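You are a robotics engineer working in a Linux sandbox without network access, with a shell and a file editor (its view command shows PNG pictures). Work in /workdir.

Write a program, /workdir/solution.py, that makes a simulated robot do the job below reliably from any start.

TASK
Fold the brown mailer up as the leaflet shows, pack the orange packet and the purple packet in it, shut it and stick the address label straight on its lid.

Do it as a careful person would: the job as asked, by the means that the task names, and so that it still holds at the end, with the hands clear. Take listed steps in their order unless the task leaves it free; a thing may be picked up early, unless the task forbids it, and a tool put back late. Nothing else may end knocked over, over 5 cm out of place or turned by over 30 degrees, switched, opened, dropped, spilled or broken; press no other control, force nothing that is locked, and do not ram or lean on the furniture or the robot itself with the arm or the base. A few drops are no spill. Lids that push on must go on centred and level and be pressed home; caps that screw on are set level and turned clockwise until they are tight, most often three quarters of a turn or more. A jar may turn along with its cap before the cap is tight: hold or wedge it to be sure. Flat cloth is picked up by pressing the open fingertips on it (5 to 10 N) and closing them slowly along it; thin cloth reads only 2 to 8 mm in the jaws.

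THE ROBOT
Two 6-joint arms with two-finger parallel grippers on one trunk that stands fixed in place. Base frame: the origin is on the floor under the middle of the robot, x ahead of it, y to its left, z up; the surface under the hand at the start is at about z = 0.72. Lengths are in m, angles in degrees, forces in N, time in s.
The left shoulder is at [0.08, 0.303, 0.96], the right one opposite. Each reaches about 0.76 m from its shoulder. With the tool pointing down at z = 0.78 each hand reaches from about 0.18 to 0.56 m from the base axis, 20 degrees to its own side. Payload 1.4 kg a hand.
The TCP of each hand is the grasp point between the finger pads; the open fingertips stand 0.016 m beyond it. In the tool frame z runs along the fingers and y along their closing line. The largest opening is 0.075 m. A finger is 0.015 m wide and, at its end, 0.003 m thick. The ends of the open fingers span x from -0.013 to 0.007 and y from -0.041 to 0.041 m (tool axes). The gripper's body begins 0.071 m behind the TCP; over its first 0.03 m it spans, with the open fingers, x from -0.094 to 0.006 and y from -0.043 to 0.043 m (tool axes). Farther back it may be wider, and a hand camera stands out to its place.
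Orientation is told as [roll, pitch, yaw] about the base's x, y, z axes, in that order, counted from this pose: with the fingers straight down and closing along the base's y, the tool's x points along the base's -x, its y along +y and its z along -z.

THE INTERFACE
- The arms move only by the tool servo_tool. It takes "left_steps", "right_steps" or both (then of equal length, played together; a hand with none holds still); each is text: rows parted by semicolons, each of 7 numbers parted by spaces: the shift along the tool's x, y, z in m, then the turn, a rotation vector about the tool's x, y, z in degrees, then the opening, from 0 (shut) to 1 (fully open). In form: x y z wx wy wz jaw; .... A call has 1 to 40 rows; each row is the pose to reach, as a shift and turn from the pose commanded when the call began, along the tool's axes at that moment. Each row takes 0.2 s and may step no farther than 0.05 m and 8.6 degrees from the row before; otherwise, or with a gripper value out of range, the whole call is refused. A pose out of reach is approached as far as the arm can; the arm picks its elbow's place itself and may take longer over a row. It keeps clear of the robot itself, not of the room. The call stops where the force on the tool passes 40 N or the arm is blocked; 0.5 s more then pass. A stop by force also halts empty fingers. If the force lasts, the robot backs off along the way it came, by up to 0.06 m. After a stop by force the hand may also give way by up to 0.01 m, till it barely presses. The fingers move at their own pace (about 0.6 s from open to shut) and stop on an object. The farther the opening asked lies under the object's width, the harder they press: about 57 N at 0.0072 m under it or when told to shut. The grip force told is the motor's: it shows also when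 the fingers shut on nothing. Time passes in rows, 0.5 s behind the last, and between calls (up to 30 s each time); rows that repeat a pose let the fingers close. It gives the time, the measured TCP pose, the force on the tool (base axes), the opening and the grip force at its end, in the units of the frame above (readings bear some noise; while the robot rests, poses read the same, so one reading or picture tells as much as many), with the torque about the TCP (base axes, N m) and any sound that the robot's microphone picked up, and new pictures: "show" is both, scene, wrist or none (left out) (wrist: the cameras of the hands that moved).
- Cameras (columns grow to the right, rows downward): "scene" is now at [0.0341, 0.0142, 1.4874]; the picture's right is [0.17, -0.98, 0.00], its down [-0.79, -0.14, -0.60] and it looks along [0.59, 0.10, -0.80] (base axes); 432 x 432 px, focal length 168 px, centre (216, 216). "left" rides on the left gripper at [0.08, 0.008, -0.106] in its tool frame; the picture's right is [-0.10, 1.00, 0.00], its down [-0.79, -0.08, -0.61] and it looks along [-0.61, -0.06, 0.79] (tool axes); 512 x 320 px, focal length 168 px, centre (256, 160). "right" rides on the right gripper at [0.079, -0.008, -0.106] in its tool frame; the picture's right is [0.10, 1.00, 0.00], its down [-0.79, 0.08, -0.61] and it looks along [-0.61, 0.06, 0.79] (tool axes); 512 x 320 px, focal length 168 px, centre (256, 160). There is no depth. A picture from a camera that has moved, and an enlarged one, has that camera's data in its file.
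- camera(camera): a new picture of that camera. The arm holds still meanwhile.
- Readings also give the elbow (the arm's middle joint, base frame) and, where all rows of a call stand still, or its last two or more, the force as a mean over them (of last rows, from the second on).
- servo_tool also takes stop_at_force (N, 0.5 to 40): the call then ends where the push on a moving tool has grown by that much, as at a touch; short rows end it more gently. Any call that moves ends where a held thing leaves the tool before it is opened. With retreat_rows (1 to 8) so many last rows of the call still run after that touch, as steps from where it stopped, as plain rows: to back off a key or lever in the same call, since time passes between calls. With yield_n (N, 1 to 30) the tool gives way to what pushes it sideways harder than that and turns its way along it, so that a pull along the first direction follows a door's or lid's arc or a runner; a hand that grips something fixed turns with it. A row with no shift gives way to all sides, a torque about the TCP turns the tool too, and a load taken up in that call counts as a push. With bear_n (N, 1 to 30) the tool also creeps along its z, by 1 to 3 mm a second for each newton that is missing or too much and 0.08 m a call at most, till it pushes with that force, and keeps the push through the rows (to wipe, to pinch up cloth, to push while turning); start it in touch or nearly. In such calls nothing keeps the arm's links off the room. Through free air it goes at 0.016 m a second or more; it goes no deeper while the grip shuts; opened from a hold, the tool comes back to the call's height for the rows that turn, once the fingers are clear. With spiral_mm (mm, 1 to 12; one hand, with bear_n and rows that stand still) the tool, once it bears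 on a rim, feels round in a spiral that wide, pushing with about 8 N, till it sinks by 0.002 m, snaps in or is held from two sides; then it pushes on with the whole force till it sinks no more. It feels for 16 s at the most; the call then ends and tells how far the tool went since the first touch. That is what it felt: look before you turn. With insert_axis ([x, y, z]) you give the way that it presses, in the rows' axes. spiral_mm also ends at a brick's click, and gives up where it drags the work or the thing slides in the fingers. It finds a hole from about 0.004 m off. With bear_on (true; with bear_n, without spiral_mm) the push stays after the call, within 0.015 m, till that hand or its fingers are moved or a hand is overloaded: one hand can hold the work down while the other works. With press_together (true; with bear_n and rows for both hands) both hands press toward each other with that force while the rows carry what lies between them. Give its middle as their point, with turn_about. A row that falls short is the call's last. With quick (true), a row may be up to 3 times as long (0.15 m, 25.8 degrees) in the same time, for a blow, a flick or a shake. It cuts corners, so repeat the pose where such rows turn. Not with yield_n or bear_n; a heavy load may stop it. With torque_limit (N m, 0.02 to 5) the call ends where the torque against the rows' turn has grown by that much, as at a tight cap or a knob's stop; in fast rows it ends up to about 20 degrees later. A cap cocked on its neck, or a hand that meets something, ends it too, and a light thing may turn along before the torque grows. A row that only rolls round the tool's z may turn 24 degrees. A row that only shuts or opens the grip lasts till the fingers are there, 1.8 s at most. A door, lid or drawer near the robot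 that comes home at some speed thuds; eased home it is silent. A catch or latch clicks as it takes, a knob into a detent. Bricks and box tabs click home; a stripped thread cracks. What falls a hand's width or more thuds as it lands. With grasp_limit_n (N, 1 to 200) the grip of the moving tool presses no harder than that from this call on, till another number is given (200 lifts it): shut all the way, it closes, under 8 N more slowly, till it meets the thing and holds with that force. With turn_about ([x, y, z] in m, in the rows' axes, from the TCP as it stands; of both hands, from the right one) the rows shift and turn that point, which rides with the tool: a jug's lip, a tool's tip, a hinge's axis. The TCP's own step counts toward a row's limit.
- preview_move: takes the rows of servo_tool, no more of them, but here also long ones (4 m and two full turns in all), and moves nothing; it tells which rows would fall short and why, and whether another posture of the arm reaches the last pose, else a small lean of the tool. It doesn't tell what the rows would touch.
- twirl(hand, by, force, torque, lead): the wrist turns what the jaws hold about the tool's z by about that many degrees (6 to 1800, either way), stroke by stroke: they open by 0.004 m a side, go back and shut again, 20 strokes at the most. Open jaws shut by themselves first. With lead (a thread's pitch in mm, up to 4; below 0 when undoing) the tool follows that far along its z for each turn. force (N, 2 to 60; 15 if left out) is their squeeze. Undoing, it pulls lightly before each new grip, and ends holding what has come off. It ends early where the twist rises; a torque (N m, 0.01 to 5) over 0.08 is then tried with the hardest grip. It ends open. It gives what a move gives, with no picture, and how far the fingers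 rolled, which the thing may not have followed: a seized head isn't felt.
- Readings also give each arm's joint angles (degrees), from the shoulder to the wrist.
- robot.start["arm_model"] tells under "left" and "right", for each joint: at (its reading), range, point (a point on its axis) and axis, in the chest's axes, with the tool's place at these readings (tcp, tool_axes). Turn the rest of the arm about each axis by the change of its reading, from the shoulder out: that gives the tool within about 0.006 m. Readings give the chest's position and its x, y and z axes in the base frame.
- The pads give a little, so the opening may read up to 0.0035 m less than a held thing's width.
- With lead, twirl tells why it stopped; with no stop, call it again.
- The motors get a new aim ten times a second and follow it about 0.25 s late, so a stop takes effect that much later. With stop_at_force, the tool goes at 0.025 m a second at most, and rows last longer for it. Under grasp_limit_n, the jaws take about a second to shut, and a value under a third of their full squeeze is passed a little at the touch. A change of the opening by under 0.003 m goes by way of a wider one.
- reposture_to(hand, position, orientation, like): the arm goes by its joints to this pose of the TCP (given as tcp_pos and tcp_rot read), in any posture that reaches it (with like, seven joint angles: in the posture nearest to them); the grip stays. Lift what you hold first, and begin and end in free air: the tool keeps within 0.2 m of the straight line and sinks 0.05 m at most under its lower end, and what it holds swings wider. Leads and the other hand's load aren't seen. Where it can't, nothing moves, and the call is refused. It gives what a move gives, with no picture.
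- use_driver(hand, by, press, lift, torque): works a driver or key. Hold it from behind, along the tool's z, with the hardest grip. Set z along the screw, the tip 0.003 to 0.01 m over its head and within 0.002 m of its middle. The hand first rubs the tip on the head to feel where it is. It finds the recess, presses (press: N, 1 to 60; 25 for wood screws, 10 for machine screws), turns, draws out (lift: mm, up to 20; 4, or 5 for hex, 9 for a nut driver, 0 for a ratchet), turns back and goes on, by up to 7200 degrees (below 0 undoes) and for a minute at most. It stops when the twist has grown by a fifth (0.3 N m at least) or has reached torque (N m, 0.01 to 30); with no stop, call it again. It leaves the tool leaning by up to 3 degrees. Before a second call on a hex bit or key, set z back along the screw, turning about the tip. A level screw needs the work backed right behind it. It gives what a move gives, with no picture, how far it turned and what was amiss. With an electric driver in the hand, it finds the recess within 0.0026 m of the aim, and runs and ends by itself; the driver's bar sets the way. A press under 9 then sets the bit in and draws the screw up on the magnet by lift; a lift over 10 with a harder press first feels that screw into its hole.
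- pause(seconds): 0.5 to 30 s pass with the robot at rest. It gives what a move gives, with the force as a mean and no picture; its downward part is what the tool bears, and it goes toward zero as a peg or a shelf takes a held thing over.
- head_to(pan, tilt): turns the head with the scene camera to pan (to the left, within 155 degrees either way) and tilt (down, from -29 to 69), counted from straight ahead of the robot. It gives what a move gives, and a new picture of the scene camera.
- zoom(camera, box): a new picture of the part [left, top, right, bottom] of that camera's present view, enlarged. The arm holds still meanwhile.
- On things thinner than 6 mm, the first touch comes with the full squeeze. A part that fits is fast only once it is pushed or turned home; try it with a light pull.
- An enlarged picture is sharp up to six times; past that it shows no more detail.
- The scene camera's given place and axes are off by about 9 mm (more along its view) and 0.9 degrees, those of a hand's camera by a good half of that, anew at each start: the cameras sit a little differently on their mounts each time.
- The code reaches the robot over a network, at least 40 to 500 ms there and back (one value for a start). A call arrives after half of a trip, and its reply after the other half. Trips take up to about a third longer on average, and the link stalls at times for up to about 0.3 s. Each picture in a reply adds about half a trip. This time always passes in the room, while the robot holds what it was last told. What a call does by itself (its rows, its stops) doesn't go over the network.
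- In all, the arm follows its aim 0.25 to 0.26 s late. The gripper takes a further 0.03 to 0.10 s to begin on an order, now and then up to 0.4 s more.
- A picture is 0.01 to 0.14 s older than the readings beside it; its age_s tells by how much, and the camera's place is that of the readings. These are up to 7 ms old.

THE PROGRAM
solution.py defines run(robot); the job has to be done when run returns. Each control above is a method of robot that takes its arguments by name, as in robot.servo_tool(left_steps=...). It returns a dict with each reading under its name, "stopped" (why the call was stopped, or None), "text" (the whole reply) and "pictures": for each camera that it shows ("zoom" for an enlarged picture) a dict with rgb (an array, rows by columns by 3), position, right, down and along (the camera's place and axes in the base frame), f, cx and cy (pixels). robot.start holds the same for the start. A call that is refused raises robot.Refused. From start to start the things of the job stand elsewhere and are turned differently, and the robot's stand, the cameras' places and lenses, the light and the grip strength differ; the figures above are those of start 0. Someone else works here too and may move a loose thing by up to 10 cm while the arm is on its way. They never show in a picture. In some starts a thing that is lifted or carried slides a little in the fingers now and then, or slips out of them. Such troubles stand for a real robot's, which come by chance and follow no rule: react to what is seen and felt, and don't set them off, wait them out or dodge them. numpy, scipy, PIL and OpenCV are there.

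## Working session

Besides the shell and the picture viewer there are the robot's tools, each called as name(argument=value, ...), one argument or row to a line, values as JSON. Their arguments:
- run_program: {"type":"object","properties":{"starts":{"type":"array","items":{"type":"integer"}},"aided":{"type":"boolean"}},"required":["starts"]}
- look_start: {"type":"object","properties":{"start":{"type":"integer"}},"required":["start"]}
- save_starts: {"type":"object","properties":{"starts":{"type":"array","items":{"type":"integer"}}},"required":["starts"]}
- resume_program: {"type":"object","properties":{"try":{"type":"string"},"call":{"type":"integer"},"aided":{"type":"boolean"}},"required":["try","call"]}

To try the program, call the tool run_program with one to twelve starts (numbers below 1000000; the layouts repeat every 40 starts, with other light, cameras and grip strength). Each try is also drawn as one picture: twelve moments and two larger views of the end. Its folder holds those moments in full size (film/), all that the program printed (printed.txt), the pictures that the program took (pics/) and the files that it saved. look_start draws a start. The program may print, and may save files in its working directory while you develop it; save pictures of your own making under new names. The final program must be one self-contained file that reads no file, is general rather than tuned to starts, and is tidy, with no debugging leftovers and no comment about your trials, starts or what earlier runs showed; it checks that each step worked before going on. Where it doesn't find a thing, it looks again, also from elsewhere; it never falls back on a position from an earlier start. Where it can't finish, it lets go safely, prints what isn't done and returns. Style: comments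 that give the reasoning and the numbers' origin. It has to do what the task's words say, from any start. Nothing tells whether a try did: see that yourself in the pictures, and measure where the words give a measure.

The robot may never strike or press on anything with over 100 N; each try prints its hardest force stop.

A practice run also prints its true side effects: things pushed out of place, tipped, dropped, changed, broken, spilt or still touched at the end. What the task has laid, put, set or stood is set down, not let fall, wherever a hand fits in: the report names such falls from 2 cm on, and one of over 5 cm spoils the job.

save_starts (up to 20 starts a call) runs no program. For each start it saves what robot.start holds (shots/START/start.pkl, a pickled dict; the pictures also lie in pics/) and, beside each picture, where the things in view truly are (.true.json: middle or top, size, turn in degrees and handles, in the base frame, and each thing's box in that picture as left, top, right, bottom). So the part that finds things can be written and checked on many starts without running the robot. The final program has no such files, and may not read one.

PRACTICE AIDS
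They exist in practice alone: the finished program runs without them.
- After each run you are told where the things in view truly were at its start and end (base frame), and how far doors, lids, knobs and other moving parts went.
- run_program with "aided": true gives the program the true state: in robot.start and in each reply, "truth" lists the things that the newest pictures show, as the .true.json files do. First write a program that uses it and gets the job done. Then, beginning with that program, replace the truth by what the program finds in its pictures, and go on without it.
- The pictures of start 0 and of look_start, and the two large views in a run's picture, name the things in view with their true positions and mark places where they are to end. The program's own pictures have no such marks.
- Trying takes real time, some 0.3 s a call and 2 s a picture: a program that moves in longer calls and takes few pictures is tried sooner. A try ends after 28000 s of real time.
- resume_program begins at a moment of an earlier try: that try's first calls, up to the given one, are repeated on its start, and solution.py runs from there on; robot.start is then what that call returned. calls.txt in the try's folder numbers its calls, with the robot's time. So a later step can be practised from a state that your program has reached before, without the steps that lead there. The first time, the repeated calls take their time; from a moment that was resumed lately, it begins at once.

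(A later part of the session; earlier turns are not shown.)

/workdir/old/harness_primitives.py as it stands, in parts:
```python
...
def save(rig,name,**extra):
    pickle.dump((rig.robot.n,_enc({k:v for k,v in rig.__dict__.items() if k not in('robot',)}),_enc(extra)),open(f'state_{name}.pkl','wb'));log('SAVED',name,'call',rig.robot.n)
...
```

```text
truly, at the start (base frame, m): brown mailer middle [0.433, 0.009, 0.721], turned 106.0 degrees; orange packet middle [0.628, 0.418, 0.728], turned 123.0 degrees; brown mailer inside top [0.429, 0.008, 0.723], turned 106.0 degrees; purple packet middle [0.482, 0.415, 0.728], turned -111.0 degrees; address label middle [0.406, -0.289, 0.795], turned -93.0 degrees; brown mailer back wall middle [0.355, -0.012, 0.721], turned to -0.0 degrees (shut 90.0, open 0.0); brown mailer lid middle [0.28, -0.033, 0.721], turned to -0.0 degrees (shut 90.0, open 0.0); brown mailer left lid wing middle [0.304, -0.122, 0.721], turned to 0.0 degrees (shut 90.0, open 0.0); brown mailer left back ear middle [0.385, -0.111, 0.721], turned to 0.0 degrees (shut 90.0, open 0.0); brown mailer tuck flap middle [0.208, -0.053, 0.721], turned to -0.0 degrees (shut 90.0, open 0.0); brown mailer left outer wall middle [0.463, -0.098, 0.721], turned to -0.0 degrees (shut 90.0, open 0.0); brown mailer right inner wall middle [0.386, 0.175, 0.721], turned to 0.0 degrees (shut 90.0, open 0.0); brown mailer right lid wing middle [0.255, 0.055, 0.721], turned to 0.0 degrees (shut 90.0, open 0.0); brown mailer right back ear middle [0.329, 0.087, 0.721], turned to 0.0 degrees (shut 90.0, open 0.0); brown mailer right wall top middle [0.395, 0.146, 0.721], turned to 0.0 degrees (shut 90.0, open 0.0); brown mailer left wall top middle [0.471, -0.127, 0.721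], turned to 0.0 degrees (shut 90.0, open 0.0)
truly, at the end (base frame, m): brown mailer middle [0.403, -0.011, 0.721], turned -64.0 degrees; purple packet middle [0.407, -0.019, 0.747], turned 116.0 degrees; address label middle [0.412, -0.028, 0.776], turned -64.0 degrees; die spring middle [0.36, -0.584, 0.73], turned -90.0 degrees; die spring middle [0.36, -0.636, 0.73], turned -90.0 degrees; pin cap middle [0.38, 0.635, 0.738], turned -47.0 degrees; side guide middle [0.45, -0.56, 0.728], turned -90.0 degrees; label feeder middle [0.454, -0.292, 0.757], turned -93.0 degrees; side guide middle [0.45, -0.61, 0.728], turned -90.0 degrees; axle cap middle [0.445, 0.634, 0.742], turned 81.0 degrees; die spring middle [0.36, -0.688, 0.73], turned -90.0 degrees; wooden hub middle [0.39, 0.715, 0.746], turned -118.0 degrees; pressure bar middle [0.455, -0.67, 0.726], turned -90.0 degrees; die spring middle [0.36, -0.74, 0.73], turned -90.0 degrees; feed block middle [0.555, -0.575, 0.738], turned -90.0 degrees; bobbin cradle middle [0.465, 0.68, 0.73], turned -90.0 degrees
truly, parts that move: brown mailer back wall turns from 90 (shut) to 0 (open) degrees: -0 at the start, -0.1 to 144 on the way, 87.1 at the end; brown mailer lid turns from 90 (shut) to 0 (open) degrees: -0 at the start, -5.4 to 95.5 on the way, 95.5 at the end; brown mailer left lid wing turns from 90 (shut) to 0 (open) degrees: 0 at the start, -0.1 to 166.9 on the way, 97.4 at the end; brown mailer left back ear turns from 90 (shut) to 0 (open) degrees: 0 at the start, -17.4 to 154.3 on the way, 89.4 at the end; brown mailer tuck flap turns from 90 (shut) to 0 (open) degrees: -0 at the start, -1.3 to 124.9 on the way, 83.4 at the end; brown mailer left outer wall turns from 90 (shut) to 0 (open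) degrees: -0 at the start, -0.1 to 90.8 on the way, 89.5 at the end; brown mailer right inner wall turns from 90 (shut) to 0 (open) degrees: 0 at the start, -4.2 to 104.5 on the way, 97.4 at the end; brown mailer right lid wing turns from 90 (shut) to 0 (open) degrees: 0 at the start, 0 to 165.5 on the way, 93.1 at the end

start 2184: the program ran to its end; ended at 903 s after 359 calls; force stops 0; side effects: none; picture: runs/154_start2184/film.png
truly, at the start (base frame, m): brown mailer middle [0.433, -0.056, 0.721], turned 10.0 degrees; orange packet middle [0.445, 0.303, 0.728], turned 131.0 degrees; brown mailer inside top [0.432, -0.052, 0.723], turned 10.0 degrees; purple packet middle [0.596, 0.128, 0.728], turned 154.0 degrees; address label middle [0.338, -0.422, 0.795], turned -67.0 degrees; brown mailer left lid wing middle [0.314, 0.084, 0.721], turned to 0.0 degrees (shut 90.0, open 0.0); brown mailer lid middle [0.405, 0.1, 0.721], turned to -0.0 degrees (shut 90.0, open 0.0); brown mailer tuck flap middle [0.392, 0.173, 0.721], turned to -0.0 degrees (shut 90.0, open 0.0); brown mailer left back ear middle [0.318, 0.003, 0.721], turned to 0.0 degrees (shut 90.0, open 0.0); brown mailer back wall middle [0.419, 0.023, 0.721], turned to -0.0 degrees (shut 90.0, open 0.0); brown mailer left wall top middle [0.294, -0.081, 0.721], turned to -0.0 degrees (shut 90.0, open 0.0); brown mailer left front ear middle [0.346, -0.152, 0.721], turned to -0.0 degrees (shut 90.0, open 0.0); brown mailer left outer wall middle [0.324, -0.076, 0.721], turned to 0.0 degrees (shut 90.0, open 0.0); brown mailer left inner wall middle [0.264, -0.087, 0.721], turned to -0.0 degrees (shut 90.0, open 0.0); brown mailer right lid wing middle [0.495, 0.117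, 0.721], turned to 0.0 degrees (shut 90.0, open 0.0); brown mailer front wall middle [0.447, -0.135, 0.721], turned to -0.0 degrees (shut 90.0, open 0.0)
truly, at the end (base frame, m): brown mailer middle [0.389, 0.016, 0.721], turned -90.0 degrees; orange packet middle [0.445, 0.303, 0.728], turned 131.0 degrees; brown mailer inside top [0.393, 0.016, 0.723], turned -90.0 degrees; purple packet middle [0.639, 0.212, 0.728], turned 154.0 degrees; address label middle [0.338, -0.422, 0.795], turned -67.0 degrees; pin cap middle [0.33, 0.535, 0.738], turned -47.0 degrees; label feeder middle [0.383, -0.404, 0.757], turned -67.0 degrees; axle cap middle [0.395, 0.534, 0.742], turned 81.0 degrees; wooden hub middle [0.34, 0.615, 0.746], turned -118.0 degrees; bobbin cradle middle [0.415, 0.58, 0.73], turned -90.0 degrees; paper bobbin middle [0.47, 0.61, 0.777], turned -118.0 degrees; die spring middle [0.31, -0.684, 0.73], turned -90.0 degrees; side guide middle [0.4, -0.66, 0.728], turned -90.0 degrees; die spring middle [0.31, -0.736, 0.73], turned -90.0 degrees; brown mailer left inner wall middle [0.389, 0.188, 0.722], turned to 0.1 degrees (shut 90.0, open 0.0); side guide middle [0.4, -0.71, 0.728], turned -90.0 degrees
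truly, parts that move: brown mailer left lid wing turns from 90 (shut) to 0 (open) degrees: 0 at the start, 0 to 4.3 on the way, 1 at the end; brown mailer lid turns from 90 (shut) to 0 (open) degrees: -0 at the start, -0.1 to 8.6 on the way, 0.1 at the end; brown mailer tuck flap turns from 90 (shut) to 0 (open) degrees: -0 at the start, -0 to 0.4 on the way, 0.2 at the end; brown mailer left back ear turns from 90 (shut) to 0 (open) degrees: 0 at the start, -11.4 to 150.6 on the way, 85.2 at the end; brown mailer back wall turns from 90 (shut) to 0 (open) degrees: -0 at the start, -0.1 to 141.7 on the way, 67.6 at the end; brown mailer left wall top turns from 90 (shut) to 0 (open) degrees: -0 at the start, -0.4 to 0.2 on the way, 0.2 at the end; brown mailer left front ear turns from 90 (shut) to 0 (open) degrees: -0 at the start, -31.9 to 155.9 on the way, 80.3 at the end; brown mailer left outer wall turns from 90 (shut) to 0 (open) degrees: 0 at the start, 0 to 1 on the way, 0 at the end
Stopped because the left ears do not stay turned in. Not done: turn the left ears in, make room for the sides, raise the left wall, roll the left wall over, raise the right wall, roll the right wall over, square the tray up, fold the right wing, fold the left wing, pack the orange packet, pack the purple packet, shut the lid, stick the label on

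start 2225: the program ran to its end; ended at 1292 s after 640 calls; force stops 15, the hardest at 50 N; side effects: none; picture: runs/154_start2225/film.png
truly, at the start (base frame, m): brown mailer middle [0.375, -0.019, 0.721], turned -14.0 degrees; orange packet middle [0.558, 0.291, 0.728], turned -128.0 degrees; brown mailer inside top [0.376, -0.015, 0.723], turned -14.0 degrees; purple packet middle [0.275, 0.292, 0.728], turned -151.0 degrees; address label middle [0.332, -0.317, 0.795], turned -61.0 degrees; brown mailer front wall middle [0.355, -0.096, 0.721], turned to 0.0 degrees (shut 90.0, open 0.0); brown mailer left front ear middle [0.256, -0.07, 0.721], turned to -0.0 degrees (shut 90.0, open 0.0); brown mailer left outer wall middle [0.267, 0.008, 0.721], turned to -0.0 degrees (shut 90.0, open 0.0); brown mailer left wall top middle [0.237, 0.016, 0.721], turned to 0.0 degrees (shut 90.0, open 0.0); brown mailer right front ear middle [0.455, -0.121, 0.721], turned to -0.0 degrees (shut 90.0, open 0.0); label feeder middle [0.374, -0.294, 0.757], turned -61.0 degrees; brown mailer left lid wing middle [0.325, 0.158, 0.721], turned to 0.0 degrees (shut 90.0, open 0.0); brown mailer left inner wall middle [0.208, 0.024, 0.721], turned to 0.0 degrees (shut 90.0, open 0.0); brown mailer right outer wall middle [0.482, -0.046, 0.721], turned to -0.0 degrees (shut 90.0, open 0.0); brown mailer back wall middle [0.395, 0.059, 0.721], turned to -0.0 degrees (shut 90.0, open 0.0); brown mailer left back ear middle [0.295, 0.083, 0.721], turned to 0.0 degrees (shut 90.0, open 0.0)
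truly, at the end (base frame, m): brown mailer middle [0.394, -0.026, 0.721], turned -63.0 degrees; purple packet middle [0.394, -0.029, 0.747], turned 116.0 degrees; address label middle [0.403, -0.042, 0.776], turned -62.0 degrees; axle cap middle [0.295, 0.584, 0.742], turned 81.0 degrees; side guide middle [0.3, -0.61, 0.728], turned -90.0 degrees; die spring middle [0.21, -0.634, 0.73], turned -90.0 degrees; label feeder middle [0.374, -0.294, 0.757], turned -61.0 degrees; wooden hub middle [0.24, 0.665, 0.746], turned -118.0 degrees; bobbin cradle middle [0.315, 0.63, 0.73], turned -90.0 degrees; paper bobbin middle [0.37, 0.66, 0.777], turned -118.0 degrees; side guide middle [0.3, -0.66, 0.728], turned -90.0 degrees; die spring middle [0.21, -0.686, 0.73], turned -90.0 degrees; feed block middle [0.405, -0.625, 0.738], turned -90.0 degrees; pressure bar middle [0.305, -0.72, 0.726], turned -90.0 degrees; die spring middle [0.21, -0.738, 0.73], turned -90.0 degrees; slotted cheek middle [0.42, -0.715, 0.749], turned -90.0 degrees
truly, parts that move: brown mailer front wall turns from 90 (shut) to 0 (open) degrees: 0 at the start, 0 to 146.6 on the way, 85.7 at the end; brown mailer left front ear turns from 90 (shut) to 0 (open) degrees: -0 at the start, -27.9 to 160.1 on the way, 89.4 at the end; brown mailer left outer wall turns from 90 (shut) to 0 (open) degrees: -0 at the start, -0.1 to 91.2 on the way, 89.5 at the end; brown mailer left wall top turns from 90 (shut) to 0 (open) degrees: 0 at the start, -0.3 to 98.8 on the way, 83.8 at the end; brown mailer right front ear turns from 90 (shut) to 0 (open) degrees: -0 at the start, -27.9 to 152.1 on the way, 89.4 at the end; brown mailer left lid wing turns from 90 (shut) to 0 (open) degrees: 0 at the start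, -0.1 to 167.3 on the way, 97.5 at the end; brown mailer left inner wall turns from 90 (shut) to 0 (open) degrees: 0 at the start, -5.4 to 99.2 on the way, 95.4 at the end; brown mailer right outer wall turns from 90 (shut) to 0 (open) degrees: -0 at the start, -0.4 to 90.5 on the way, 89.5 at the end

start 2267: the program ran to its end; ended at 1081 s after 521 calls; force stops 1, the hardest at 40 N; side effects: none; picture: runs/154_start2267/film.png
truly, at the start (base frame, m): brown mailer middle [0.343, 0.047, 0.721], turned -159.0 degrees; orange packet middle [0.349, 0.325, 0.728], turned 180.0 degrees; brown mailer inside top [0.344, 0.043, 0.723], turned -159.0 degrees; purple packet middle [0.565, 0.293, 0.728], turned -71.0 degrees; address label middle [0.371, -0.349, 0.795], turned -81.0 degrees; brown mailer right back ear middle [0.275, -0.063, 0.721], turned to 0.0 degrees (shut 90.0, open 0.0); brown mailer right outer wall middle [0.239, 0.007, 0.721], turned to -0.0 degrees (shut 90.0, open 0.0); brown mailer right wall top middle [0.21, -0.004, 0.721], turned to -0.0 degrees (shut 90.0, open 0.0); brown mailer right inner wall middle [0.182, -0.014, 0.721], turned to -0.0 degrees (shut 90.0, open 0.0); brown mailer back wall middle [0.372, -0.028, 0.721], turned to -0.0 degrees (shut 90.0, open 0.0); brown mailer right lid wing middle [0.314, -0.134, 0.721], turned to 0.0 degrees (shut 90.0, open 0.0); brown mailer left front ear middle [0.411, 0.157, 0.721], turned to -0.0 degrees (shut 90.0, open 0.0); brown mailer right front ear middle [0.219, 0.084, 0.721], turned to -0.0 degrees (shut 90.0, open 0.0); brown mailer lid middle [0.399, -0.101, 0.721], turned to -0.0 degrees (shut 90.0, open 0.0); brown mailer front wall middle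 [0.314, 0.121, 0.721], turned to 0.0 degrees (shut 90.0, open 0.0); brown mailer left outer wall middle [0.447, 0.087, 0.721], turned to -0.0 degrees (shut 90.0, open 0.0)
truly, at the end (base frame, m): brown mailer middle [0.396, -0.03, 0.721], turned -67.0 degrees; purple packet middle [0.4, -0.041, 0.747], turned -68.0 degrees; address label middle [0.402, -0.049, 0.776], turned -67.0 degrees; pin cap middle [0.28, 0.585, 0.738], turned -47.0 degrees; axle cap middle [0.345, 0.584, 0.742], turned 81.0 degrees; die spring middle [0.26, -0.634, 0.73], turned -90.0 degrees; side guide middle [0.35, -0.61, 0.728], turned -90.0 degrees; label feeder middle [0.418, -0.342, 0.757], turned -81.0 degrees; wooden hub middle [0.29, 0.665, 0.746], turned -118.0 degrees; bobbin cradle middle [0.365, 0.63, 0.73], turned -90.0 degrees; die spring middle [0.26, -0.686, 0.73], turned -90.0 degrees; paper bobbin middle [0.42, 0.66, 0.777], turned -118.0 degrees; side guide middle [0.35, -0.66, 0.728], turned -90.0 degrees; feed block middle [0.455, -0.625, 0.738], turned -90.0 degrees; die spring middle [0.26, -0.738, 0.73], turned -90.0 degrees; pressure bar middle [0.355, -0.72, 0.726], turned -90.0 degrees
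truly, parts that move: brown mailer right back ear turns from 90 (shut) to 0 (open) degrees: 0 at the start, -23.2 to 151 on the way, 89.4 at the end; brown mailer right outer wall turns from 90 (shut) to 0 (open) degrees: -0 at the start, -0.7 to 90.5 on the way, 89.5 at the end; brown mailer right wall top turns from 90 (shut) to 0 (open) degrees: -0 at the start, -0.6 to 98.2 on the way, 81.3 at the end; brown mailer right inner wall turns from 90 (shut) to 0 (open) degrees: -0 at the start, -3.7 to 106.6 on the way, 97.9 at the end; brown mailer back wall turns from 90 (shut) to 0 (open) degrees: -0 at the start, -0.1 to 146.3 on the way, 87.8 at the end; brown mailer right lid wing turns from 90 (shut) to 0 (open) degrees: 0 at the start, 0 to 163.5 on the way, 92.3 at the end; brown mailer left front ear turns from 90 (shut) to 0 (open) degrees: -0 at the start, -27.5 to 150.8 on the way, 89.4 at the end; brown mailer right front ear turns from 90 (shut) to 0 (open) degrees: -0 at the start, -27.5 to 152.2 on the way, 89.4 at the end

start 2309: the program ran to its end; ended at 1157 s after 528 calls; force stops 1, the hardest at 40 N; side effects: none; picture: runs/154_start2309/film.png
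truly, at the start (base frame, m): brown mailer middle [0.331, -0.037, 0.721], turned -89.0 degrees; orange packet middle [0.526, 0.288, 0.728], turned -117.0 degrees; brown mailer inside top [0.335, -0.037, 0.723], turned -89.0 degrees; purple packet middle [0.527, 0.165, 0.728], turned 88.0 degrees; address label middle [0.391, -0.297, 0.795], turned -75.0 degrees; axle cap middle [0.345, 0.634, 0.742], turned 81.0 degrees; pin cap middle [0.28, 0.635, 0.738], turned -47.0 degrees; paper bobbin middle [0.42, 0.71, 0.777], turned -118.0 degrees; bobbin cradle middle [0.365, 0.68, 0.73], turned -90.0 degrees; wooden hub middle [0.29, 0.715, 0.746], turned -118.0 degrees; brown mailer front wall middle [0.251, -0.039, 0.721], turned to 0.0 degrees (shut 90.0, open 0.0); brown mailer right front ear middle [0.255, -0.141, 0.721], turned to -0.0 degrees (shut 90.0, open 0.0); brown mailer right outer wall middle [0.334, -0.148, 0.721], turned to -0.0 degrees (shut 90.0, open 0.0); brown mailer right wall top middle [0.335, -0.179, 0.721], turned to 0.0 degrees (shut 90.0, open 0.0); brown mailer right inner wall middle [0.335, -0.209, 0.721], turned to 0.0 degrees (shut 90.0, open 0.0); brown mailer left front ear middle [0.25, 0.064, 0.721], turned to -0.0 degrees (shut 90.0, open 0.0)
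truly, at the end (base frame, m): brown mailer middle [0.399, -0.004, 0.721], turned -64.0 degrees; purple packet middle [0.402, -0.009, 0.747], turned 115.0 degrees; address label middle [0.408, -0.022, 0.776], turned -65.0 degrees; die spring middle [0.26, -0.584, 0.73], turned -90.0 degrees; side guide middle [0.35, -0.56, 0.728], turned -90.0 degrees; pin cap middle [0.28, 0.635, 0.738], turned -47.0 degrees; side guide middle [0.35, -0.61, 0.728], turned -90.0 degrees; die spring middle [0.26, -0.636, 0.73], turned -90.0 degrees; axle cap middle [0.345, 0.634, 0.742], turned 81.0 degrees; label feeder middle [0.438, -0.284, 0.757], turned -75.0 degrees; feed block middle [0.455, -0.575, 0.738], turned -90.0 degrees; die spring middle [0.26, -0.688, 0.73], turned -90.0 degrees; wooden hub middle [0.29, 0.715, 0.746], turned -118.0 degrees; pressure bar middle [0.355, -0.67, 0.726], turned -90.0 degrees; bobbin cradle middle [0.365, 0.68, 0.73], turned -90.0 degrees; paper bobbin middle [0.42, 0.71, 0.777], turned -118.0 degrees
truly, parts that move: brown mailer front wall turns from 90 (shut) to 0 (open) degrees: 0 at the start, 0 to 146.4 on the way, 85.7 at the end; brown mailer right front ear turns from 90 (shut) to 0 (open) degrees: -0 at the start, -27.9 to 154.4 on the way, 89.4 at the end; brown mailer right outer wall turns from 90 (shut) to 0 (open) degrees: -0 at the start, -0.1 to 90.5 on the way, 89.5 at the end; brown mailer right wall top turns from 90 (shut) to 0 (open) degrees: 0 at the start, -0.5 to 95.6 on the way, 80.7 at the end; brown mailer right inner wall turns from 90 (shut) to 0 (open) degrees: 0 at the start, -4.9 to 110.7 on the way, 98.5 at the end; brown mailer left front ear turns from 90 (shut) to 0 (open) degrees: -0 at the start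, -27.9 to 150.6 on the way, 89.4 at the end; brown mailer left outer wall turns from 90 (shut) to 0 (open) degrees: -0 at the start, -0 to 91.5 on the way, 89.4 at the end; brown mailer back wall turns from 90 (shut) to 0 (open) degrees: -0 at the start, -0.1 to 142.9 on the way, 86.5 at the end

start 2350: the program ran to its end; ended at 1286 s after 562 calls; force stops 0; side effects: none; picture: runs/154_start2350/film.png
truly, at the start (base frame, m): brown mailer middle [0.374, 0.039, 0.721], turned -118.0 degrees; orange packet middle [0.335, 0.299, 0.728], turned -177.0 degrees; brown mailer inside top [0.378, 0.037, 0.723], turned -118.0 degrees; purple packet middle [0.612, 0.179, 0.728], turned -99.0 degrees; address label middle [0.57, -0.25, 0.795], turned -84.0 degrees; brown mailer right back ear middle [0.395, -0.089, 0.721], turned to 0.0 degrees (shut 90.0, open 0.0); brown mailer right inner wall middle [0.293, -0.113, 0.721], turned to 0.0 degrees (shut 90.0, open 0.0); brown mailer right wall top middle [0.307, -0.086, 0.721], turned to 0.0 degrees (shut 90.0, open 0.0); brown mailer right outer wall middle [0.322, -0.059, 0.721], turned to -0.0 degrees (shut 90.0, open 0.0); brown mailer right lid wing middle [0.471, -0.117, 0.721], turned to 0.0 degrees (shut 90.0, open 0.0); brown mailer back wall middle [0.445, 0.001, 0.721], turned to -0.0 degrees (shut 90.0, open 0.0); brown mailer right front ear middle [0.256, -0.015, 0.721], turned to -0.0 degrees (shut 90.0, open 0.0); brown mailer left front ear middle [0.353, 0.167, 0.721], turned to -0.0 degrees (shut 90.0, open 0.0); brown mailer lid middle [0.514, -0.036, 0.721], turned to -0.0 degrees (shut 90.0, open 0.0); brown mailer front wall middle [0.304, 0.077, 0.721], turned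 to 0.0 degrees (shut 90.0, open 0.0); brown mailer left outer wall middle [0.427, 0.137, 0.721], turned to -0.0 degrees (shut 90.0, open 0.0)
truly, at the end (base frame, m): brown mailer middle [0.405, -0.016, 0.721], turned -66.0 degrees; purple packet middle [0.405, -0.022, 0.747], turned 115.0 degrees; address label middle [0.413, -0.034, 0.776], turned -66.0 degrees; pin cap middle [0.33, 0.535, 0.738], turned -47.0 degrees; axle cap middle [0.395, 0.534, 0.742], turned 81.0 degrees; wooden hub middle [0.34, 0.615, 0.746], turned -118.0 degrees; bobbin cradle middle [0.415, 0.58, 0.73], turned -90.0 degrees; paper bobbin middle [0.47, 0.61, 0.777], turned -118.0 degrees; die spring middle [0.31, -0.684, 0.73], turned -90.0 degrees; side guide middle [0.4, -0.66, 0.728], turned -90.0 degrees; die spring middle [0.31, -0.736, 0.73], turned -90.0 degrees; side guide middle [0.4, -0.71, 0.728], turned -90.0 degrees; feed block middle [0.505, -0.675, 0.738], turned -90.0 degrees; die spring middle [0.31, -0.788, 0.73], turned -90.0 degrees; pressure bar middle [0.405, -0.77, 0.726], turned -90.0 degrees; brown mailer right front ear middle [0.408, -0.102, 0.75], turned to 89.4 degrees (shut 90.0, open 0.0)
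truly, parts that move: brown mailer right back ear turns from 90 (shut) to 0 (open) degrees: 0 at the start, -23.1 to 151 on the way, 89.4 at the end; brown mailer right inner wall turns from 90 (shut) to 0 (open) degrees: 0 at the start, -3.5 to 98.5 on the way, 96.5 at the end; brown mailer right wall top turns from 90 (shut) to 0 (open) degrees: 0 at the start, -0.6 to 98.4 on the way, 82.7 at the end; brown mailer right outer wall turns from 90 (shut) to 0 (open) degrees: -0 at the start, -0.8 to 90.5 on the way, 89.5 at the end; brown mailer right lid wing turns from 90 (shut) to 0 (open) degrees: 0 at the start, 0 to 162.2 on the way, 90.5 at the end; brown mailer back wall turns from 90 (shut) to 0 (open) degrees: -0 at the start, -0.1 to 146.2 on the way, 87 at the end; brown mailer right front ear turns from 90 (shut) to 0 (open) degrees: -0 at the start, -23.3 to 152 on the way, 89.4 at the end; brown mailer left front ear turns from 90 (shut) to 0 (open) degrees: -0 at the start, -23.3 to 157 on the way, 89.4 at the end

start 2393: the program ran to its end; ended at 1367 s after 623 calls; force stops 1, the hardest at 40 N; side effects: none; picture: runs/154_start2393/film.png
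truly, at the start (base frame, m): brown mailer middle [0.355, -0.185, 0.721], turned 34.0 degrees; orange packet middle [0.398, 0.129, 0.728], turned 165.0 degrees; brown mailer inside top [0.353, -0.182, 0.723], turned 34.0 degrees; purple packet middle [0.557, 0.115, 0.728], turned -31.0 degrees; address label middle [0.36, -0.419, 0.795], turned -95.0 degrees; label feeder middle [0.408, -0.423, 0.757], turned -95.0 degrees; brown mailer tuck flap middle [0.226, 0.008, 0.721], turned to -0.0 degrees (shut 90.0, open 0.0); brown mailer lid middle [0.267, -0.054, 0.721], turned to -0.0 degrees (shut 90.0, open 0.0); brown mailer left front ear middle [0.314, -0.308, 0.721], turned to -0.0 degrees (shut 90.0, open 0.0); brown mailer right lid wing middle [0.343, -0.002, 0.721], turned to 0.0 degrees (shut 90.0, open 0.0); brown mailer front wall middle [0.4, -0.252, 0.721], turned to 0.0 degrees (shut 90.0, open 0.0); brown mailer back wall middle [0.311, -0.119, 0.721], turned to -0.0 degrees (shut 90.0, open 0.0); brown mailer left lid wing middle [0.191, -0.104, 0.721], turned to 0.0 degrees (shut 90.0, open 0.0); brown mailer left outer wall middle [0.263, -0.247, 0.721], turned to -0.0 degrees (shut 90.0, open 0.0); brown mailer right back ear middle [0.397, -0.063, 0.721], turned to 0.0 degrees (shut 90.0, open 0.0); brown mailer left wall top middle [0.237, -0.264, 0.721], turned to 0.0 degrees (shut 90.0, open 0.0)
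truly, at the end (base frame, m): brown mailer middle [0.397, -0.013, 0.721], turned -65.0 degrees; purple packet middle [0.398, -0.02, 0.747], turned -64.0 degrees; address label middle [0.41, -0.03, 0.776], turned -66.0 degrees; pin cap middle [0.28, 0.485, 0.738], turned -47.0 degrees; wooden hub middle [0.29, 0.565, 0.746], turned -118.0 degrees; axle cap middle [0.345, 0.484, 0.742], turned 81.0 degrees; label feeder middle [0.408, -0.423, 0.757], turned -95.0 degrees; bobbin cradle middle [0.365, 0.53, 0.73], turned -90.0 degrees; paper bobbin middle [0.42, 0.56, 0.777], turned -118.0 degrees; side guide middle [0.35, -0.71, 0.728], turned -90.0 degrees; die spring middle [0.26, -0.734, 0.73], turned -90.0 degrees; side guide middle [0.35, -0.76, 0.728], turned -90.0 degrees; die spring middle [0.26, -0.786, 0.73], turned -90.0 degrees; feed block middle [0.455, -0.725, 0.738], turned -90.0 degrees; brown mailer right front ear middle [0.401, -0.099, 0.749], turned to 89.4 degrees (shut 90.0, open 0.0); brown mailer right wall top middle [0.43, -0.086, 0.777], turned to 85.8 degrees (shut 90.0, open 0.0)
truly, parts that move: brown mailer tuck flap turns from 90 (shut) to 0 (open) degrees: -0 at the start, -1.5 to 125.1 on the way, 83.6 at the end; brown mailer lid turns from 90 (shut) to 0 (open) degrees: -0 at the start, -4.4 to 95.6 on the way, 95.3 at the end; brown mailer left front ear turns from 90 (shut) to 0 (open) degrees: -0 at the start, -25.2 to 155.1 on the way, 89.4 at the end; brown mailer right lid wing turns from 90 (shut) to 0 (open) degrees: 0 at the start, -0.1 to 163.7 on the way, 92.9 at the end; brown mailer front wall turns from 90 (shut) to 0 (open) degrees: 0 at the start, 0 to 145.3 on the way, 86.1 at the end; brown mailer back wall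 turns from 90 (shut) to 0 (open) degrees: -0 at the start, -0.2 to 145.9 on the way, 87.3 at the end; brown mailer left lid wing turns from 90 (shut) to 0 (open) degrees: 0 at the start, 0 to 165.8 on the way, 96.5 at the end; brown mailer left outer wall turns from 90 (shut) to 0 (open) degrees: -0 at the start, -0 to 91 on the way, 89.5 at the end

start 2438: the program ran to its end; ended at 1262 s after 516 calls; force stops 1, the hardest at 40 N; side effects: none; picture: runs/154_start2438/film.png
truly, at the start (base frame, m): brown mailer middle [0.428, 0.094, 0.721], turned -116.0 degrees; orange packet middle [0.383, 0.398, 0.728], turned 163.0 degrees; brown mailer inside top [0.431, 0.093, 0.723], turned -116.0 degrees; purple packet middle [0.609, 0.335, 0.728], turned -42.0 degrees; address label middle [0.471, -0.259, 0.795], turned -56.0 degrees; brown mailer right inner wall middle [0.351, -0.06, 0.721], turned to 0.0 degrees (shut 90.0, open 0.0); brown mailer right wall top middle [0.365, -0.033, 0.721], turned to 0.0 degrees (shut 90.0, open 0.0); brown mailer right front ear middle [0.312, 0.037, 0.721], turned to -0.0 degrees (shut 90.0, open 0.0); brown mailer right outer wall middle [0.378, -0.005, 0.721], turned to -0.0 degrees (shut 90.0, open 0.0); brown mailer right back ear middle [0.453, -0.033, 0.721], turned to 0.0 degrees (shut 90.0, open 0.0); brown mailer front wall middle [0.356, 0.13, 0.721], turned to 0.0 degrees (shut 90.0, open 0.0); brown mailer left front ear middle [0.403, 0.221, 0.721], turned to -0.0 degrees (shut 90.0, open 0.0); brown mailer back wall middle [0.5, 0.059, 0.721], turned to -0.0 degrees (shut 90.0, open 0.0); brown mailer right lid wing middle [0.53, -0.059, 0.721], turned to 0.0 degrees (shut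 90.0, open 0.0); label feeder middle [0.511, -0.232, 0.757], turned -56.0 degrees; brown mailer left outer wall middle [0.477, 0.194, 0.721], turned to -0.0 degrees (shut 90.0, open 0.0)
truly, at the end (base frame, m): brown mailer middle [0.398, -0.01, 0.721], turned -67.0 degrees; purple packet middle [0.398, -0.013, 0.747], turned -67.0 degrees; address label middle [0.408, -0.028, 0.776], turned -67.0 degrees; die spring middle [0.31, -0.584, 0.73], turned -90.0 degrees; side guide middle [0.4, -0.56, 0.728], turned -90.0 degrees; pin cap middle [0.33, 0.635, 0.738], turned -47.0 degrees; die spring middle [0.31, -0.636, 0.73], turned -90.0 degrees; side guide middle [0.4, -0.61, 0.728], turned -90.0 degrees; axle cap middle [0.395, 0.634, 0.742], turned 81.0 degrees; die spring middle [0.31, -0.688, 0.73], turned -90.0 degrees; pressure bar middle [0.405, -0.67, 0.726], turned -90.0 degrees; feed block middle [0.505, -0.575, 0.738], turned -90.0 degrees; bobbin cradle middle [0.415, 0.68, 0.73], turned -90.0 degrees; die spring middle [0.31, -0.74, 0.73], turned -90.0 degrees; paper bobbin middle [0.47, 0.71, 0.777], turned -118.0 degrees; label feeder middle [0.511, -0.232, 0.757], turned -56.0 degrees
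truly, parts that move: brown mailer right inner wall turns from 90 (shut) to 0 (open) degrees: 0 at the start, -2.9 to 97.7 on the way, 90.7 at the end; brown mailer right wall top turns from 90 (shut) to 0 (open) degrees: 0 at the start, -0.6 to 98.4 on the way, 88.5 at the end; brown mailer right front ear turns from 90 (shut) to 0 (open) degrees: -0 at the start, -40.3 to 153.2 on the way, 89.4 at the end; brown mailer right outer wall turns from 90 (shut) to 0 (open) degrees: -0 at the start, -0.2 to 90.5 on the way, 89.5 at the end; brown mailer right back ear turns from 90 (shut) to 0 (open) degrees: 0 at the start, -21.1 to 152.2 on the way, 89.4 at the end; brown mailer front wall turns from 90 (shut) to 0 (open) degrees: 0 at the start, 0 to 149.7 on the way, 87.9 at the end; brown mailer left front ear turns from 90 (shut) to 0 (open) degrees: -0 at the start, -40.3 to 157.5 on the way, 89.4 at the end; brown mailer back wall turns from 90 (shut) to 0 (open) degrees: -0 at the start, -0 to 145.6 on the way, 89.1 at the end

start 2479: the program ran to its end; ended at 1183 s after 573 calls; force stops 5, the hardest at 43 N; side effects: none; picture: runs/154_start2479/film.png
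truly, at the start (base frame, m): brown mailer middle [0.503, 0.014, 0.721], turned 150.0 degrees; orange packet middle [0.399, 0.351, 0.728], turned -102.0 degrees; brown mailer inside top [0.501, 0.011, 0.723], turned 150.0 degrees; purple packet middle [0.501, 0.295, 0.728], turned -44.0 degrees; address label middle [0.548, -0.329, 0.795], turned -114.0 degrees; wooden hub middle [0.34, 0.615, 0.746], turned -118.0 degrees; pin cap middle [0.33, 0.535, 0.738], turned -47.0 degrees; brown mailer right lid wing middle [0.344, -0.078, 0.721], turned to 0.0 degrees (shut 90.0, open 0.0); axle cap middle [0.395, 0.534, 0.742], turned 81.0 degrees; brown mailer right back ear middle [0.375, -0.003, 0.721], turned to 0.0 degrees (shut 90.0, open 0.0); brown mailer lid middle [0.424, -0.123, 0.721], turned to -0.0 degrees (shut 90.0, open 0.0); paper bobbin middle [0.47, 0.61, 0.777], turned -118.0 degrees; bobbin cradle middle [0.415, 0.58, 0.73], turned -90.0 degrees; brown mailer tuck flap middle [0.388, -0.188, 0.721], turned to -0.0 degrees (shut 90.0, open 0.0); brown mailer back wall middle [0.463, -0.055, 0.721], turned to -0.0 degrees (shut 90.0, open 0.0); brown mailer right outer wall middle [0.406, 0.069, 0.721], turned to -0.0 degrees (shut 90.0, open 0.0)
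truly, at the end (base frame, m): brown mailer middle [0.394, -0.01, 0.721], turned -61.0 degrees; orange packet middle [0.394, -0.012, 0.731], turned 118.0 degrees; purple packet middle [0.395, -0.013, 0.747], turned -61.0 degrees; address label middle [0.401, -0.025, 0.776], turned -61.0 degrees; axle cap middle [0.395, 0.534, 0.742], turned 81.0 degrees; wooden hub middle [0.34, 0.615, 0.746], turned -118.0 degrees; bobbin cradle middle [0.415, 0.58, 0.73], turned -90.0 degrees; die spring middle [0.31, -0.684, 0.73], turned -90.0 degrees; paper bobbin middle [0.47, 0.61, 0.777], turned -118.0 degrees; side guide middle [0.4, -0.66, 0.728], turned -90.0 degrees; die spring middle [0.31, -0.736, 0.73], turned -90.0 degrees; side guide middle [0.4, -0.71, 0.728], turned -90.0 degrees; feed block middle [0.505, -0.675, 0.738], turned -90.0 degrees; label feeder middle [0.592, -0.349, 0.757], turned -114.0 degrees; die spring middle [0.31, -0.788, 0.73], turned -90.0 degrees; pressure bar middle [0.405, -0.77, 0.726], turned -90.0 degrees
truly, parts that move: brown mailer right lid wing turns from 90 (shut) to 0 (open) degrees: 0 at the start, -0.1 to 160.1 on the way, 93.7 at the end; brown mailer right back ear turns from 90 (shut) to 0 (open) degrees: 0 at the start, -26.8 to 148.9 on the way, 89.4 at the end; brown mailer lid turns from 90 (shut) to 0 (open) degrees: -0 at the start, -4.2 to 94.1 on the way, 93.9 at the end; brown mailer tuck flap turns from 90 (shut) to 0 (open) degrees: -0 at the start, -1.4 to 127.4 on the way, 85.2 at the end; brown mailer back wall turns from 90 (shut) to 0 (open) degrees: -0 at the start, -0.1 to 147.5 on the way, 88.7 at the end; brown mailer right outer wall turns from 90 (shut) to 0 (open) degrees: -0 at the start, -0.2 to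 90.5 on the way, 89.5 at the end; brown mailer right wall top turns from 90 (shut) to 0 (open) degrees: 0 at the start, -0.7 to 98.4 on the way, 81.5 at the end; brown mailer right inner wall turns from 90 (shut) to 0 (open) degrees: 0 at the start, -2.1 to 108.8 on the way, 97.6 at the end
```

```bash
cd /workdir && cp solution.py old/final_154.py && cp -r src old/src_154 && python dev/packs.py '154_start*' && grep -n "ears do not stay" -B75 -A25 solution.py; ls runs/154_start2184/pics | grep png | tail -22
```

```text
1544-        # The work so far has pushed the mailer away, maybe with its flap against something.
1545-        bench.box = bench.box.shifted(np.clip(bench.home.p[0] - bench.box.p[0], -25, -3) * X)
1546-        for lifts in ((24, 15), (8, 0)):
1547-            # If the wall has slipped out, the empty jaws must not come down on it.
1548-            if bench.rig.width(hand) > 1:
1549-                bench.go({hand: [gripping(a) for a in lifts]}, 12)
1550-        # The lid outweighs the floor, which has to be held before it is let go.
1551-        hold_flat_side(bench, OTHER[hand], blind=True)
1552-        bench.go({hand: [(bench.tip(hand).shifted(z * Z), 30) for z in (0, 0, 50)] + [ASIDE]})
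1553-        if bench.look(hand, {"back": 28})["front"] < 75:
1554-            push_front_wall(bench, hand, bench.angles["front"], OVERBEND)
1555-            bench.look(hand, {"front": 89})
1556-        if bench.angles["back"] > 19 - attempt:
1557-            break
1558-
1559-
1560-def raise_back_wall(bench):
1561-    """Swing the wall up by the lid until a hand fits behind it, then push it over until it stays upright."""
1562-    hand, most = nearer_hand(bench.home.p[1]), OVERBEND
1563-    for attempt in attempts(8, "the back wall does not stay up"):
1564-        rest = bench.angles["back"]
1565-        if rest > 87 - attempt:
1566-            break
1567-        hold_flat_side(bench, OTHER[hand])
1568-        if rest < 62:
1569-            swing_back_wall(bench, hand, rest, (4, 8)[attempt % 2])
1570-            # A lid that is too low gets pressed down rather than lifted.
1571-            if bench.look(hand, {"back": 78})["back"] < (18, 26)[attempt % 2]:
1572-                break_back_crease(bench)
1573-        else:
1574-            push_back_wall(bench, hand, rest, most)
1575-            most += np.clip((88 - bench.look(hand, {"back": 89})["back"]) / KEPT, 0, 4)
1576-    bench.let_go(OTHER[hand])
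1577-
1578-
1579-# -------------------------------------------------------------------- ears
1580-
1581-# Strokes that turn an ear in: the side from which the hand comes and to which it leaves, and by
1582-# the ear's angle, the stance in which only the fingertips touch the card. The wing above the
1583-# back ear is in the way, so that ear is pushed half way from behind it and then from in front.
1584-EAR_STROKES = {
1585-    "back ear": [((45, 0, 30), {-40: (90, 45, 10), 0: (90, 45, 10), 40: (88, 50, 5), 70: (82, 56, -8),
1586-                                110: (80, 60, -16)}),
1587-                 ((10, -20, 70), {30: (172, 34, -26), 90: (180, 42, -26), 154: (190, 42, -20)})],
1588-    "front ear": [((10, 0, 70), {-40: (180, 20, -24), 0: (180, 20, -24), 45: (180, 38, -14), 90: (165, 44, -10),
1589-                                 154: (145, 46, -4)})]}
1590-
1591-
1592-def turn_ear(bench, hand, ear):
1593-    """The tip pushes low on the ear; higher up it would tip the wall over instead."""
1594-    side = 1 if ear == "back ear" else -1
1595-
1596-    def on_ear(angle, force=0.0):
1597-        along, inward = np.array([(cos(angle), -side * sin(angle), 0), (-sin(angle), -side * cos(angle), 0)])
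1598-        height = np.interp(angle, (40, 75, 140), (8, 20, 15))
1599-        spot = (80, side * 52.5, height) + 36 * along - 5 * inward
1600-        return Pose(spot, stance(*blend(angle, stroke))), 0, force * inward
1601-
1602-    def leaving(angle):
1603-        pose = on_ear(angle)[0]
1604-        return [pose, Pose(pose.p + away, pose.toward(ASIDE, 0.3).R)]
1605-
1606-    for away, stroke in EAR_STROKES[ear]:
1607-        first, last = min(stroke), max(stroke)
1608-        if first < 0:
1609-            first = min(first, int(bench.side(hand)[ear]) - 22)
1610-        bench.go({hand: leaving(first)[::-1]})
1611-        bench.go({hand: [on_ear(a, 3 if a < 60 else 2) for a in range(first + 25, last, 18)]}, 8)
1612-        bench.follow(hand, [on_ear(last, 2)])
1613-        bench.rig.wait(SETTING_S if last > 150 else 2)
1614-        bench.go({hand: [on_ear(a * last) for a in (0.85, 0.7, 0.55)] + leaving(0.45 * last - 10)}, 15)
1615-
1616-
1617-def turn_ears(bench, hand):
1618-    """From 78 degrees on, an ear's end is within 10 mm of its place, and the rising side wall does the rest."""
1619:    for _ in attempts(4, f"the {hand} ears do not stay turned in"):
1620-        ears = [ear for ear in EAR_STROKES if bench.side(hand)[ear] < 78]
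1621-        if not ears:
1622-            break
1623-        hold_floor(bench, OTHER[hand])
1624-        for ear in ears:
1625-            turn_ear(bench, hand, ear)
1626-        bench.go({hand: [ASIDE]})
1627-        bench.look(hand, dict.fromkeys(ears, 90))
1628-
1629-
1630-# -------------------------------------------------------------- side walls
1631-
1632-def side_panel(outer, bend):
1633-    """The inner wall's pose; `bend` is that of the two creases at the wall's top together."""
1634-    top = min(0.8 * bend, 80)
1635-    return folded("inner", {"outer": outer, "top": top, "inner": bend - top})
1636-
1637-
1638-def lift_inner_wall(bench, hand):
1639-    """Push on the flat side's free edge and carry it up in an arc. With 5 to 8 N that breaks the top
1640-    crease; less would break the outer one, and more the inner one. Returns whether it has."""
1641-    def on_edge(outer, bend, clear=0.0, force=0.0, up=0.0):
1642-        edge = side_panel(outer, bend) @ (197.7 + clear, -10, 0) + (level + up) * Z
1643-        axes = stance(90, np.interp(outer + bend, (0, 12, 50), (3, 2, -22)), -23)
1644-        return placed(edge, axes, flank(1, 0)), 0, -force * X
214_zoom.png
217_zoom.png
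220_zoom.png
226_zoom.png
239_zoom.png
242_zoom.png
245_zoom.png
258_zoom.png
265_zoom.png
273_zoom.png
282_zoom.png
292_zoom.png
306_zoom.png
308_zoom.png
311_zoom.png
332_zoom.png
335_zoom.png
338_zoom.png
358_zoom.png
372_zoom.png
391_zoom.png
406_zoom.png
```

View /tmp/ends.png

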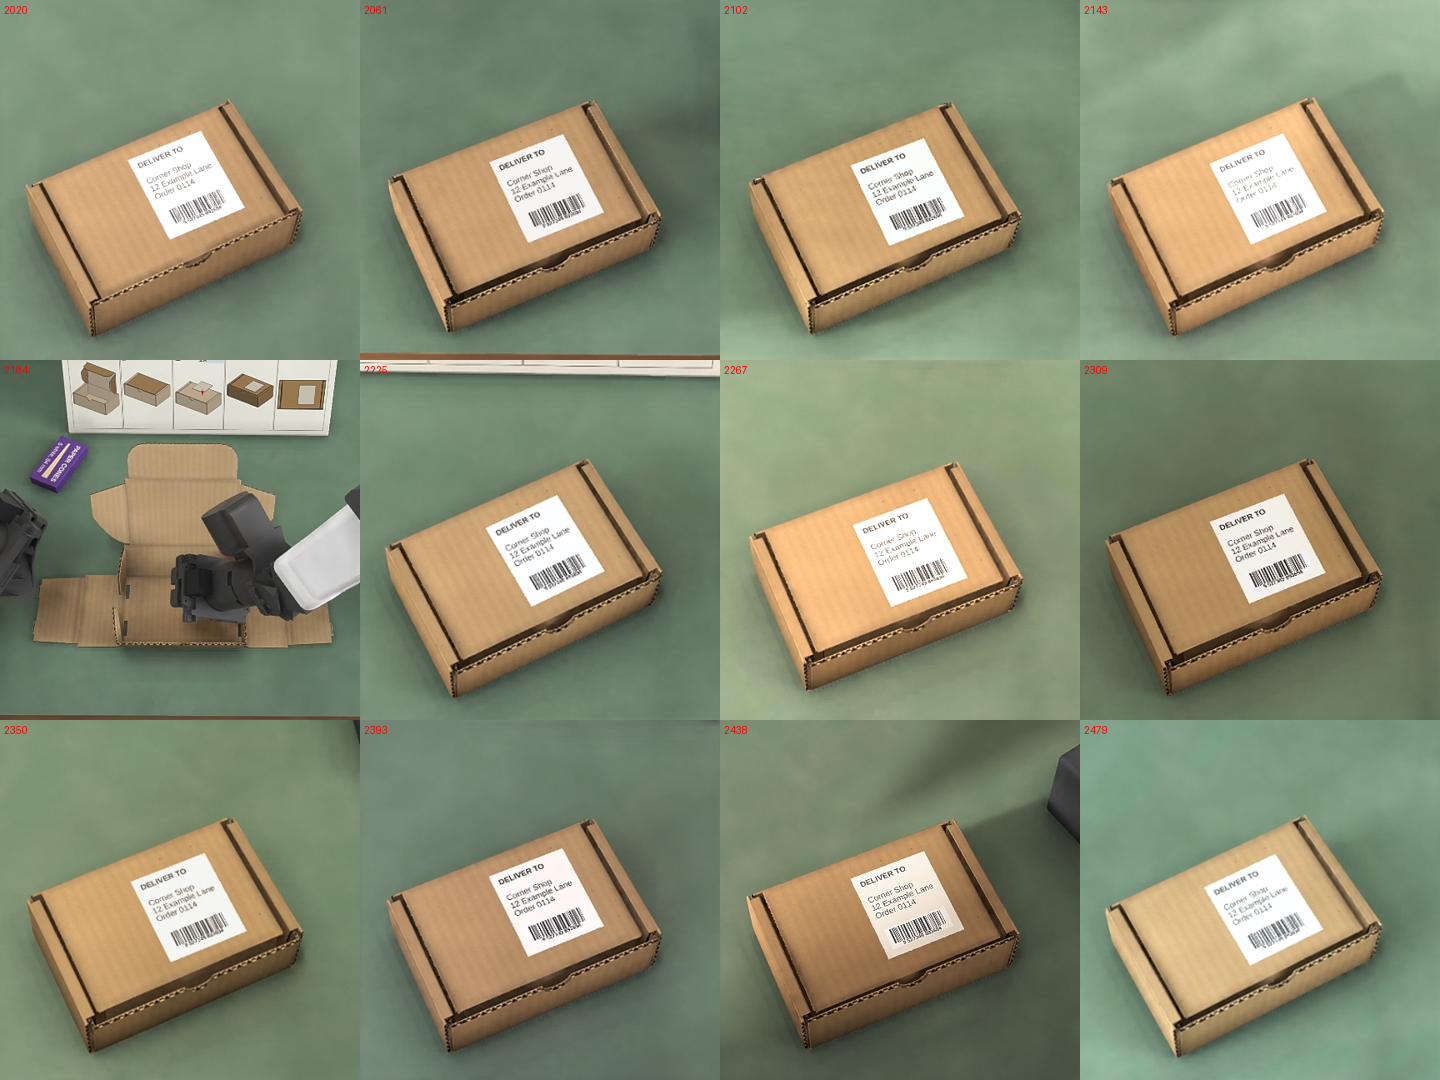

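```bash
cd /workdir && python - <<'E'
from PIL import Image, ImageDraw
W=400
ns=[258,265,273,282,292,306,311,332,358,372,391,406]
m=Image.new('RGB',(4*W,3*W))
for i,n in enumerate(ns):
    im=Image.open(f'runs/154_start2184/pics/{n}_zoom.png').convert('RGB'); im.thumbnail((W,W))
    ImageDraw.Draw(im).text((4,4),str(n),fill=(255,0,0)); m.paste(im,(i%4*W,i//4*W))
m.save('/tmp/m.png')
E
grep -n "attempts(" solution.py; grep -n "def look" -A48 solution.py | sed -n 1,150p; grep -n "SETTING_S =\|OVERBEND\b.*=\|KEPT.*=" solution.py
```

```text
35:def attempts(count, complaint):
884:    for attempt in attempts(4, "the flat mailer is not to be seen"):
900:    for _ in attempts(3, "the hands' cameras do not get a steady view of the mailer"):
1297:    for attempt in attempts(16, "the mailer does not slide into place"):
1348:    for _ in () if blind else attempts(4, "the mailer does not lie still"):
1454:    for attempt in attempts(16, "the front wall does not stay up"):
1534:    for attempt in attempts(4, "the back wall does not lift"):
1563:    for attempt in attempts(8, "the back wall does not stay up"):
1619:    for _ in attempts(4, f"the {hand} ears do not stay turned in"):
1697:    for _ in attempts(5, f"the {hand} side wall does not come up"):
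1788:    for _ in attempts(5, f"the {hand} wall's tabs do not take"):
1822:    for attempt in attempts(3, f"the {hand} wing does not stay folded"):
1899:    for attempt in attempts(10, f"the {colour} packet does not go in"):
1993:        for _ in attempts(4, "the mailer does not lie still"):
2003:    for _ in attempts(7, "the lid does not stay shut"):
2058:    for _ in attempts(4, "the label does not stay where it was seen"):
2136:    for _ in attempts(4, "the label does not go on"):
1062:    def look(self, hand="right", bent=None, camera="scene"):
1063-        """Measure the mailer's place and angles; `bent` tells where the last step should have left creases."""
1064-        for free in set(HANDS) - set(self.ways_out):
1065-            self.rig.get_in_step(free)
1066-        bent = {panel_name(kind, hand): angle for kind, angle in (bent or {}).items()}
1067-        lifted = set(bent)
1068-        for name in FOLDS:
1069-            if PARENT[name] in lifted:
1070-                lifted.add(name)
1071-                # Ears and wings may get bent by the way; the long creases of the lid do not.
1072-                if self.beliefs[name] == (0.0, FIRM) and name not in ("lid", "tuck"):
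1073-                    self.beliefs[name] = 0.0, FRESH
1074-        self.beliefs |= {name: (angle, UNKNOWN) for name, angle in bent.items()}
1075-        shape, misfit = self.fit(camera, self.box, bent, 40)
1076-        if misfit > 0.02 and camera == "scene":
1077-            # A true fit leaves under 0.01. The mailer may have been moved, and a wide picture tells where to.
1078-            rough, _ = self.fit(camera, self.box, bent, 160)
1079-            shape, misfit = min((shape, misfit), self.fit(camera, rough.box, bent, 40), key=lambda fitted: fitted[1])
1080-            if misfit > 0.1:
1081-                raise Failed("the mailer does not look as it should")
1082-        if shape.box.p[0] < self.table.edge:
1083-            raise Failed("the mailer is no longer on the table")
1084-        self.angles = shape.angles
1085-        if camera == "scene":
1086-            self.box = shape.box
1087-        self.beliefs |= {name: (shape.angles[name], LOOSE) for name in FOLDS if self.beliefs[name][1] > FRESH}
1088-        return self.side(hand)
1089-
1090-    def fit(self, camera, box, bent, margin):
1091-        """The Shape, and its misfit, in a new picture of the mailer at `box` and `margin` around it."""
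1092-        place = [*box.p[:2], box.yaw]
1093-        expected, spread = np.array([(value, 10) for value in place] + list(self.beliefs.values())).T
1094-        likely, before = (np.array(place + list(angles.values())) for angles in (self.angles | bent, self.angles))
1095-        picture = self.rig.close_up(np.vstack([Shape(likely).rim(), Shape(before).rim()]), margin, camera)
1096-        fit = Fit(picture, self.table.card_on_mat(picture), expected, spread)
1097-        state = fit.solve(likely, before)
1098-        return Shape(state), fit.misfit(state)
1099-
1100-    @staticmethod
1101-    def mirrored(hand, pose):
1102-        flip = -SIDE[hand]
1103-        return Pose(pose.p * (flip, 1, 1), np.diag([flip, 1, 1]) @ pose.R @ np.diag([1, flip, 1]))
1104-
1105-    def tip(self, hand):
1106-        return self.mirrored(hand, self.box.inverse() @ self.rig.tip(hand))
1107-
1108-    def waypoint(self, hand, pose, opening=0.0, force=(0, 0, 0)):
1109-        force = self.box.R @ (np.array(force) * (-SIDE[hand], 1, 1))
1110-        return pushing(hand, self.box @ self.mirrored(hand, pose), force), opening
1336:KEPT = 0.6                          # the share of its bend that a crease keeps...
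1337:SETTING_S = 8                       # ...after it has been held bent for this long
1338:OVERBEND = 88 / KEPT
```

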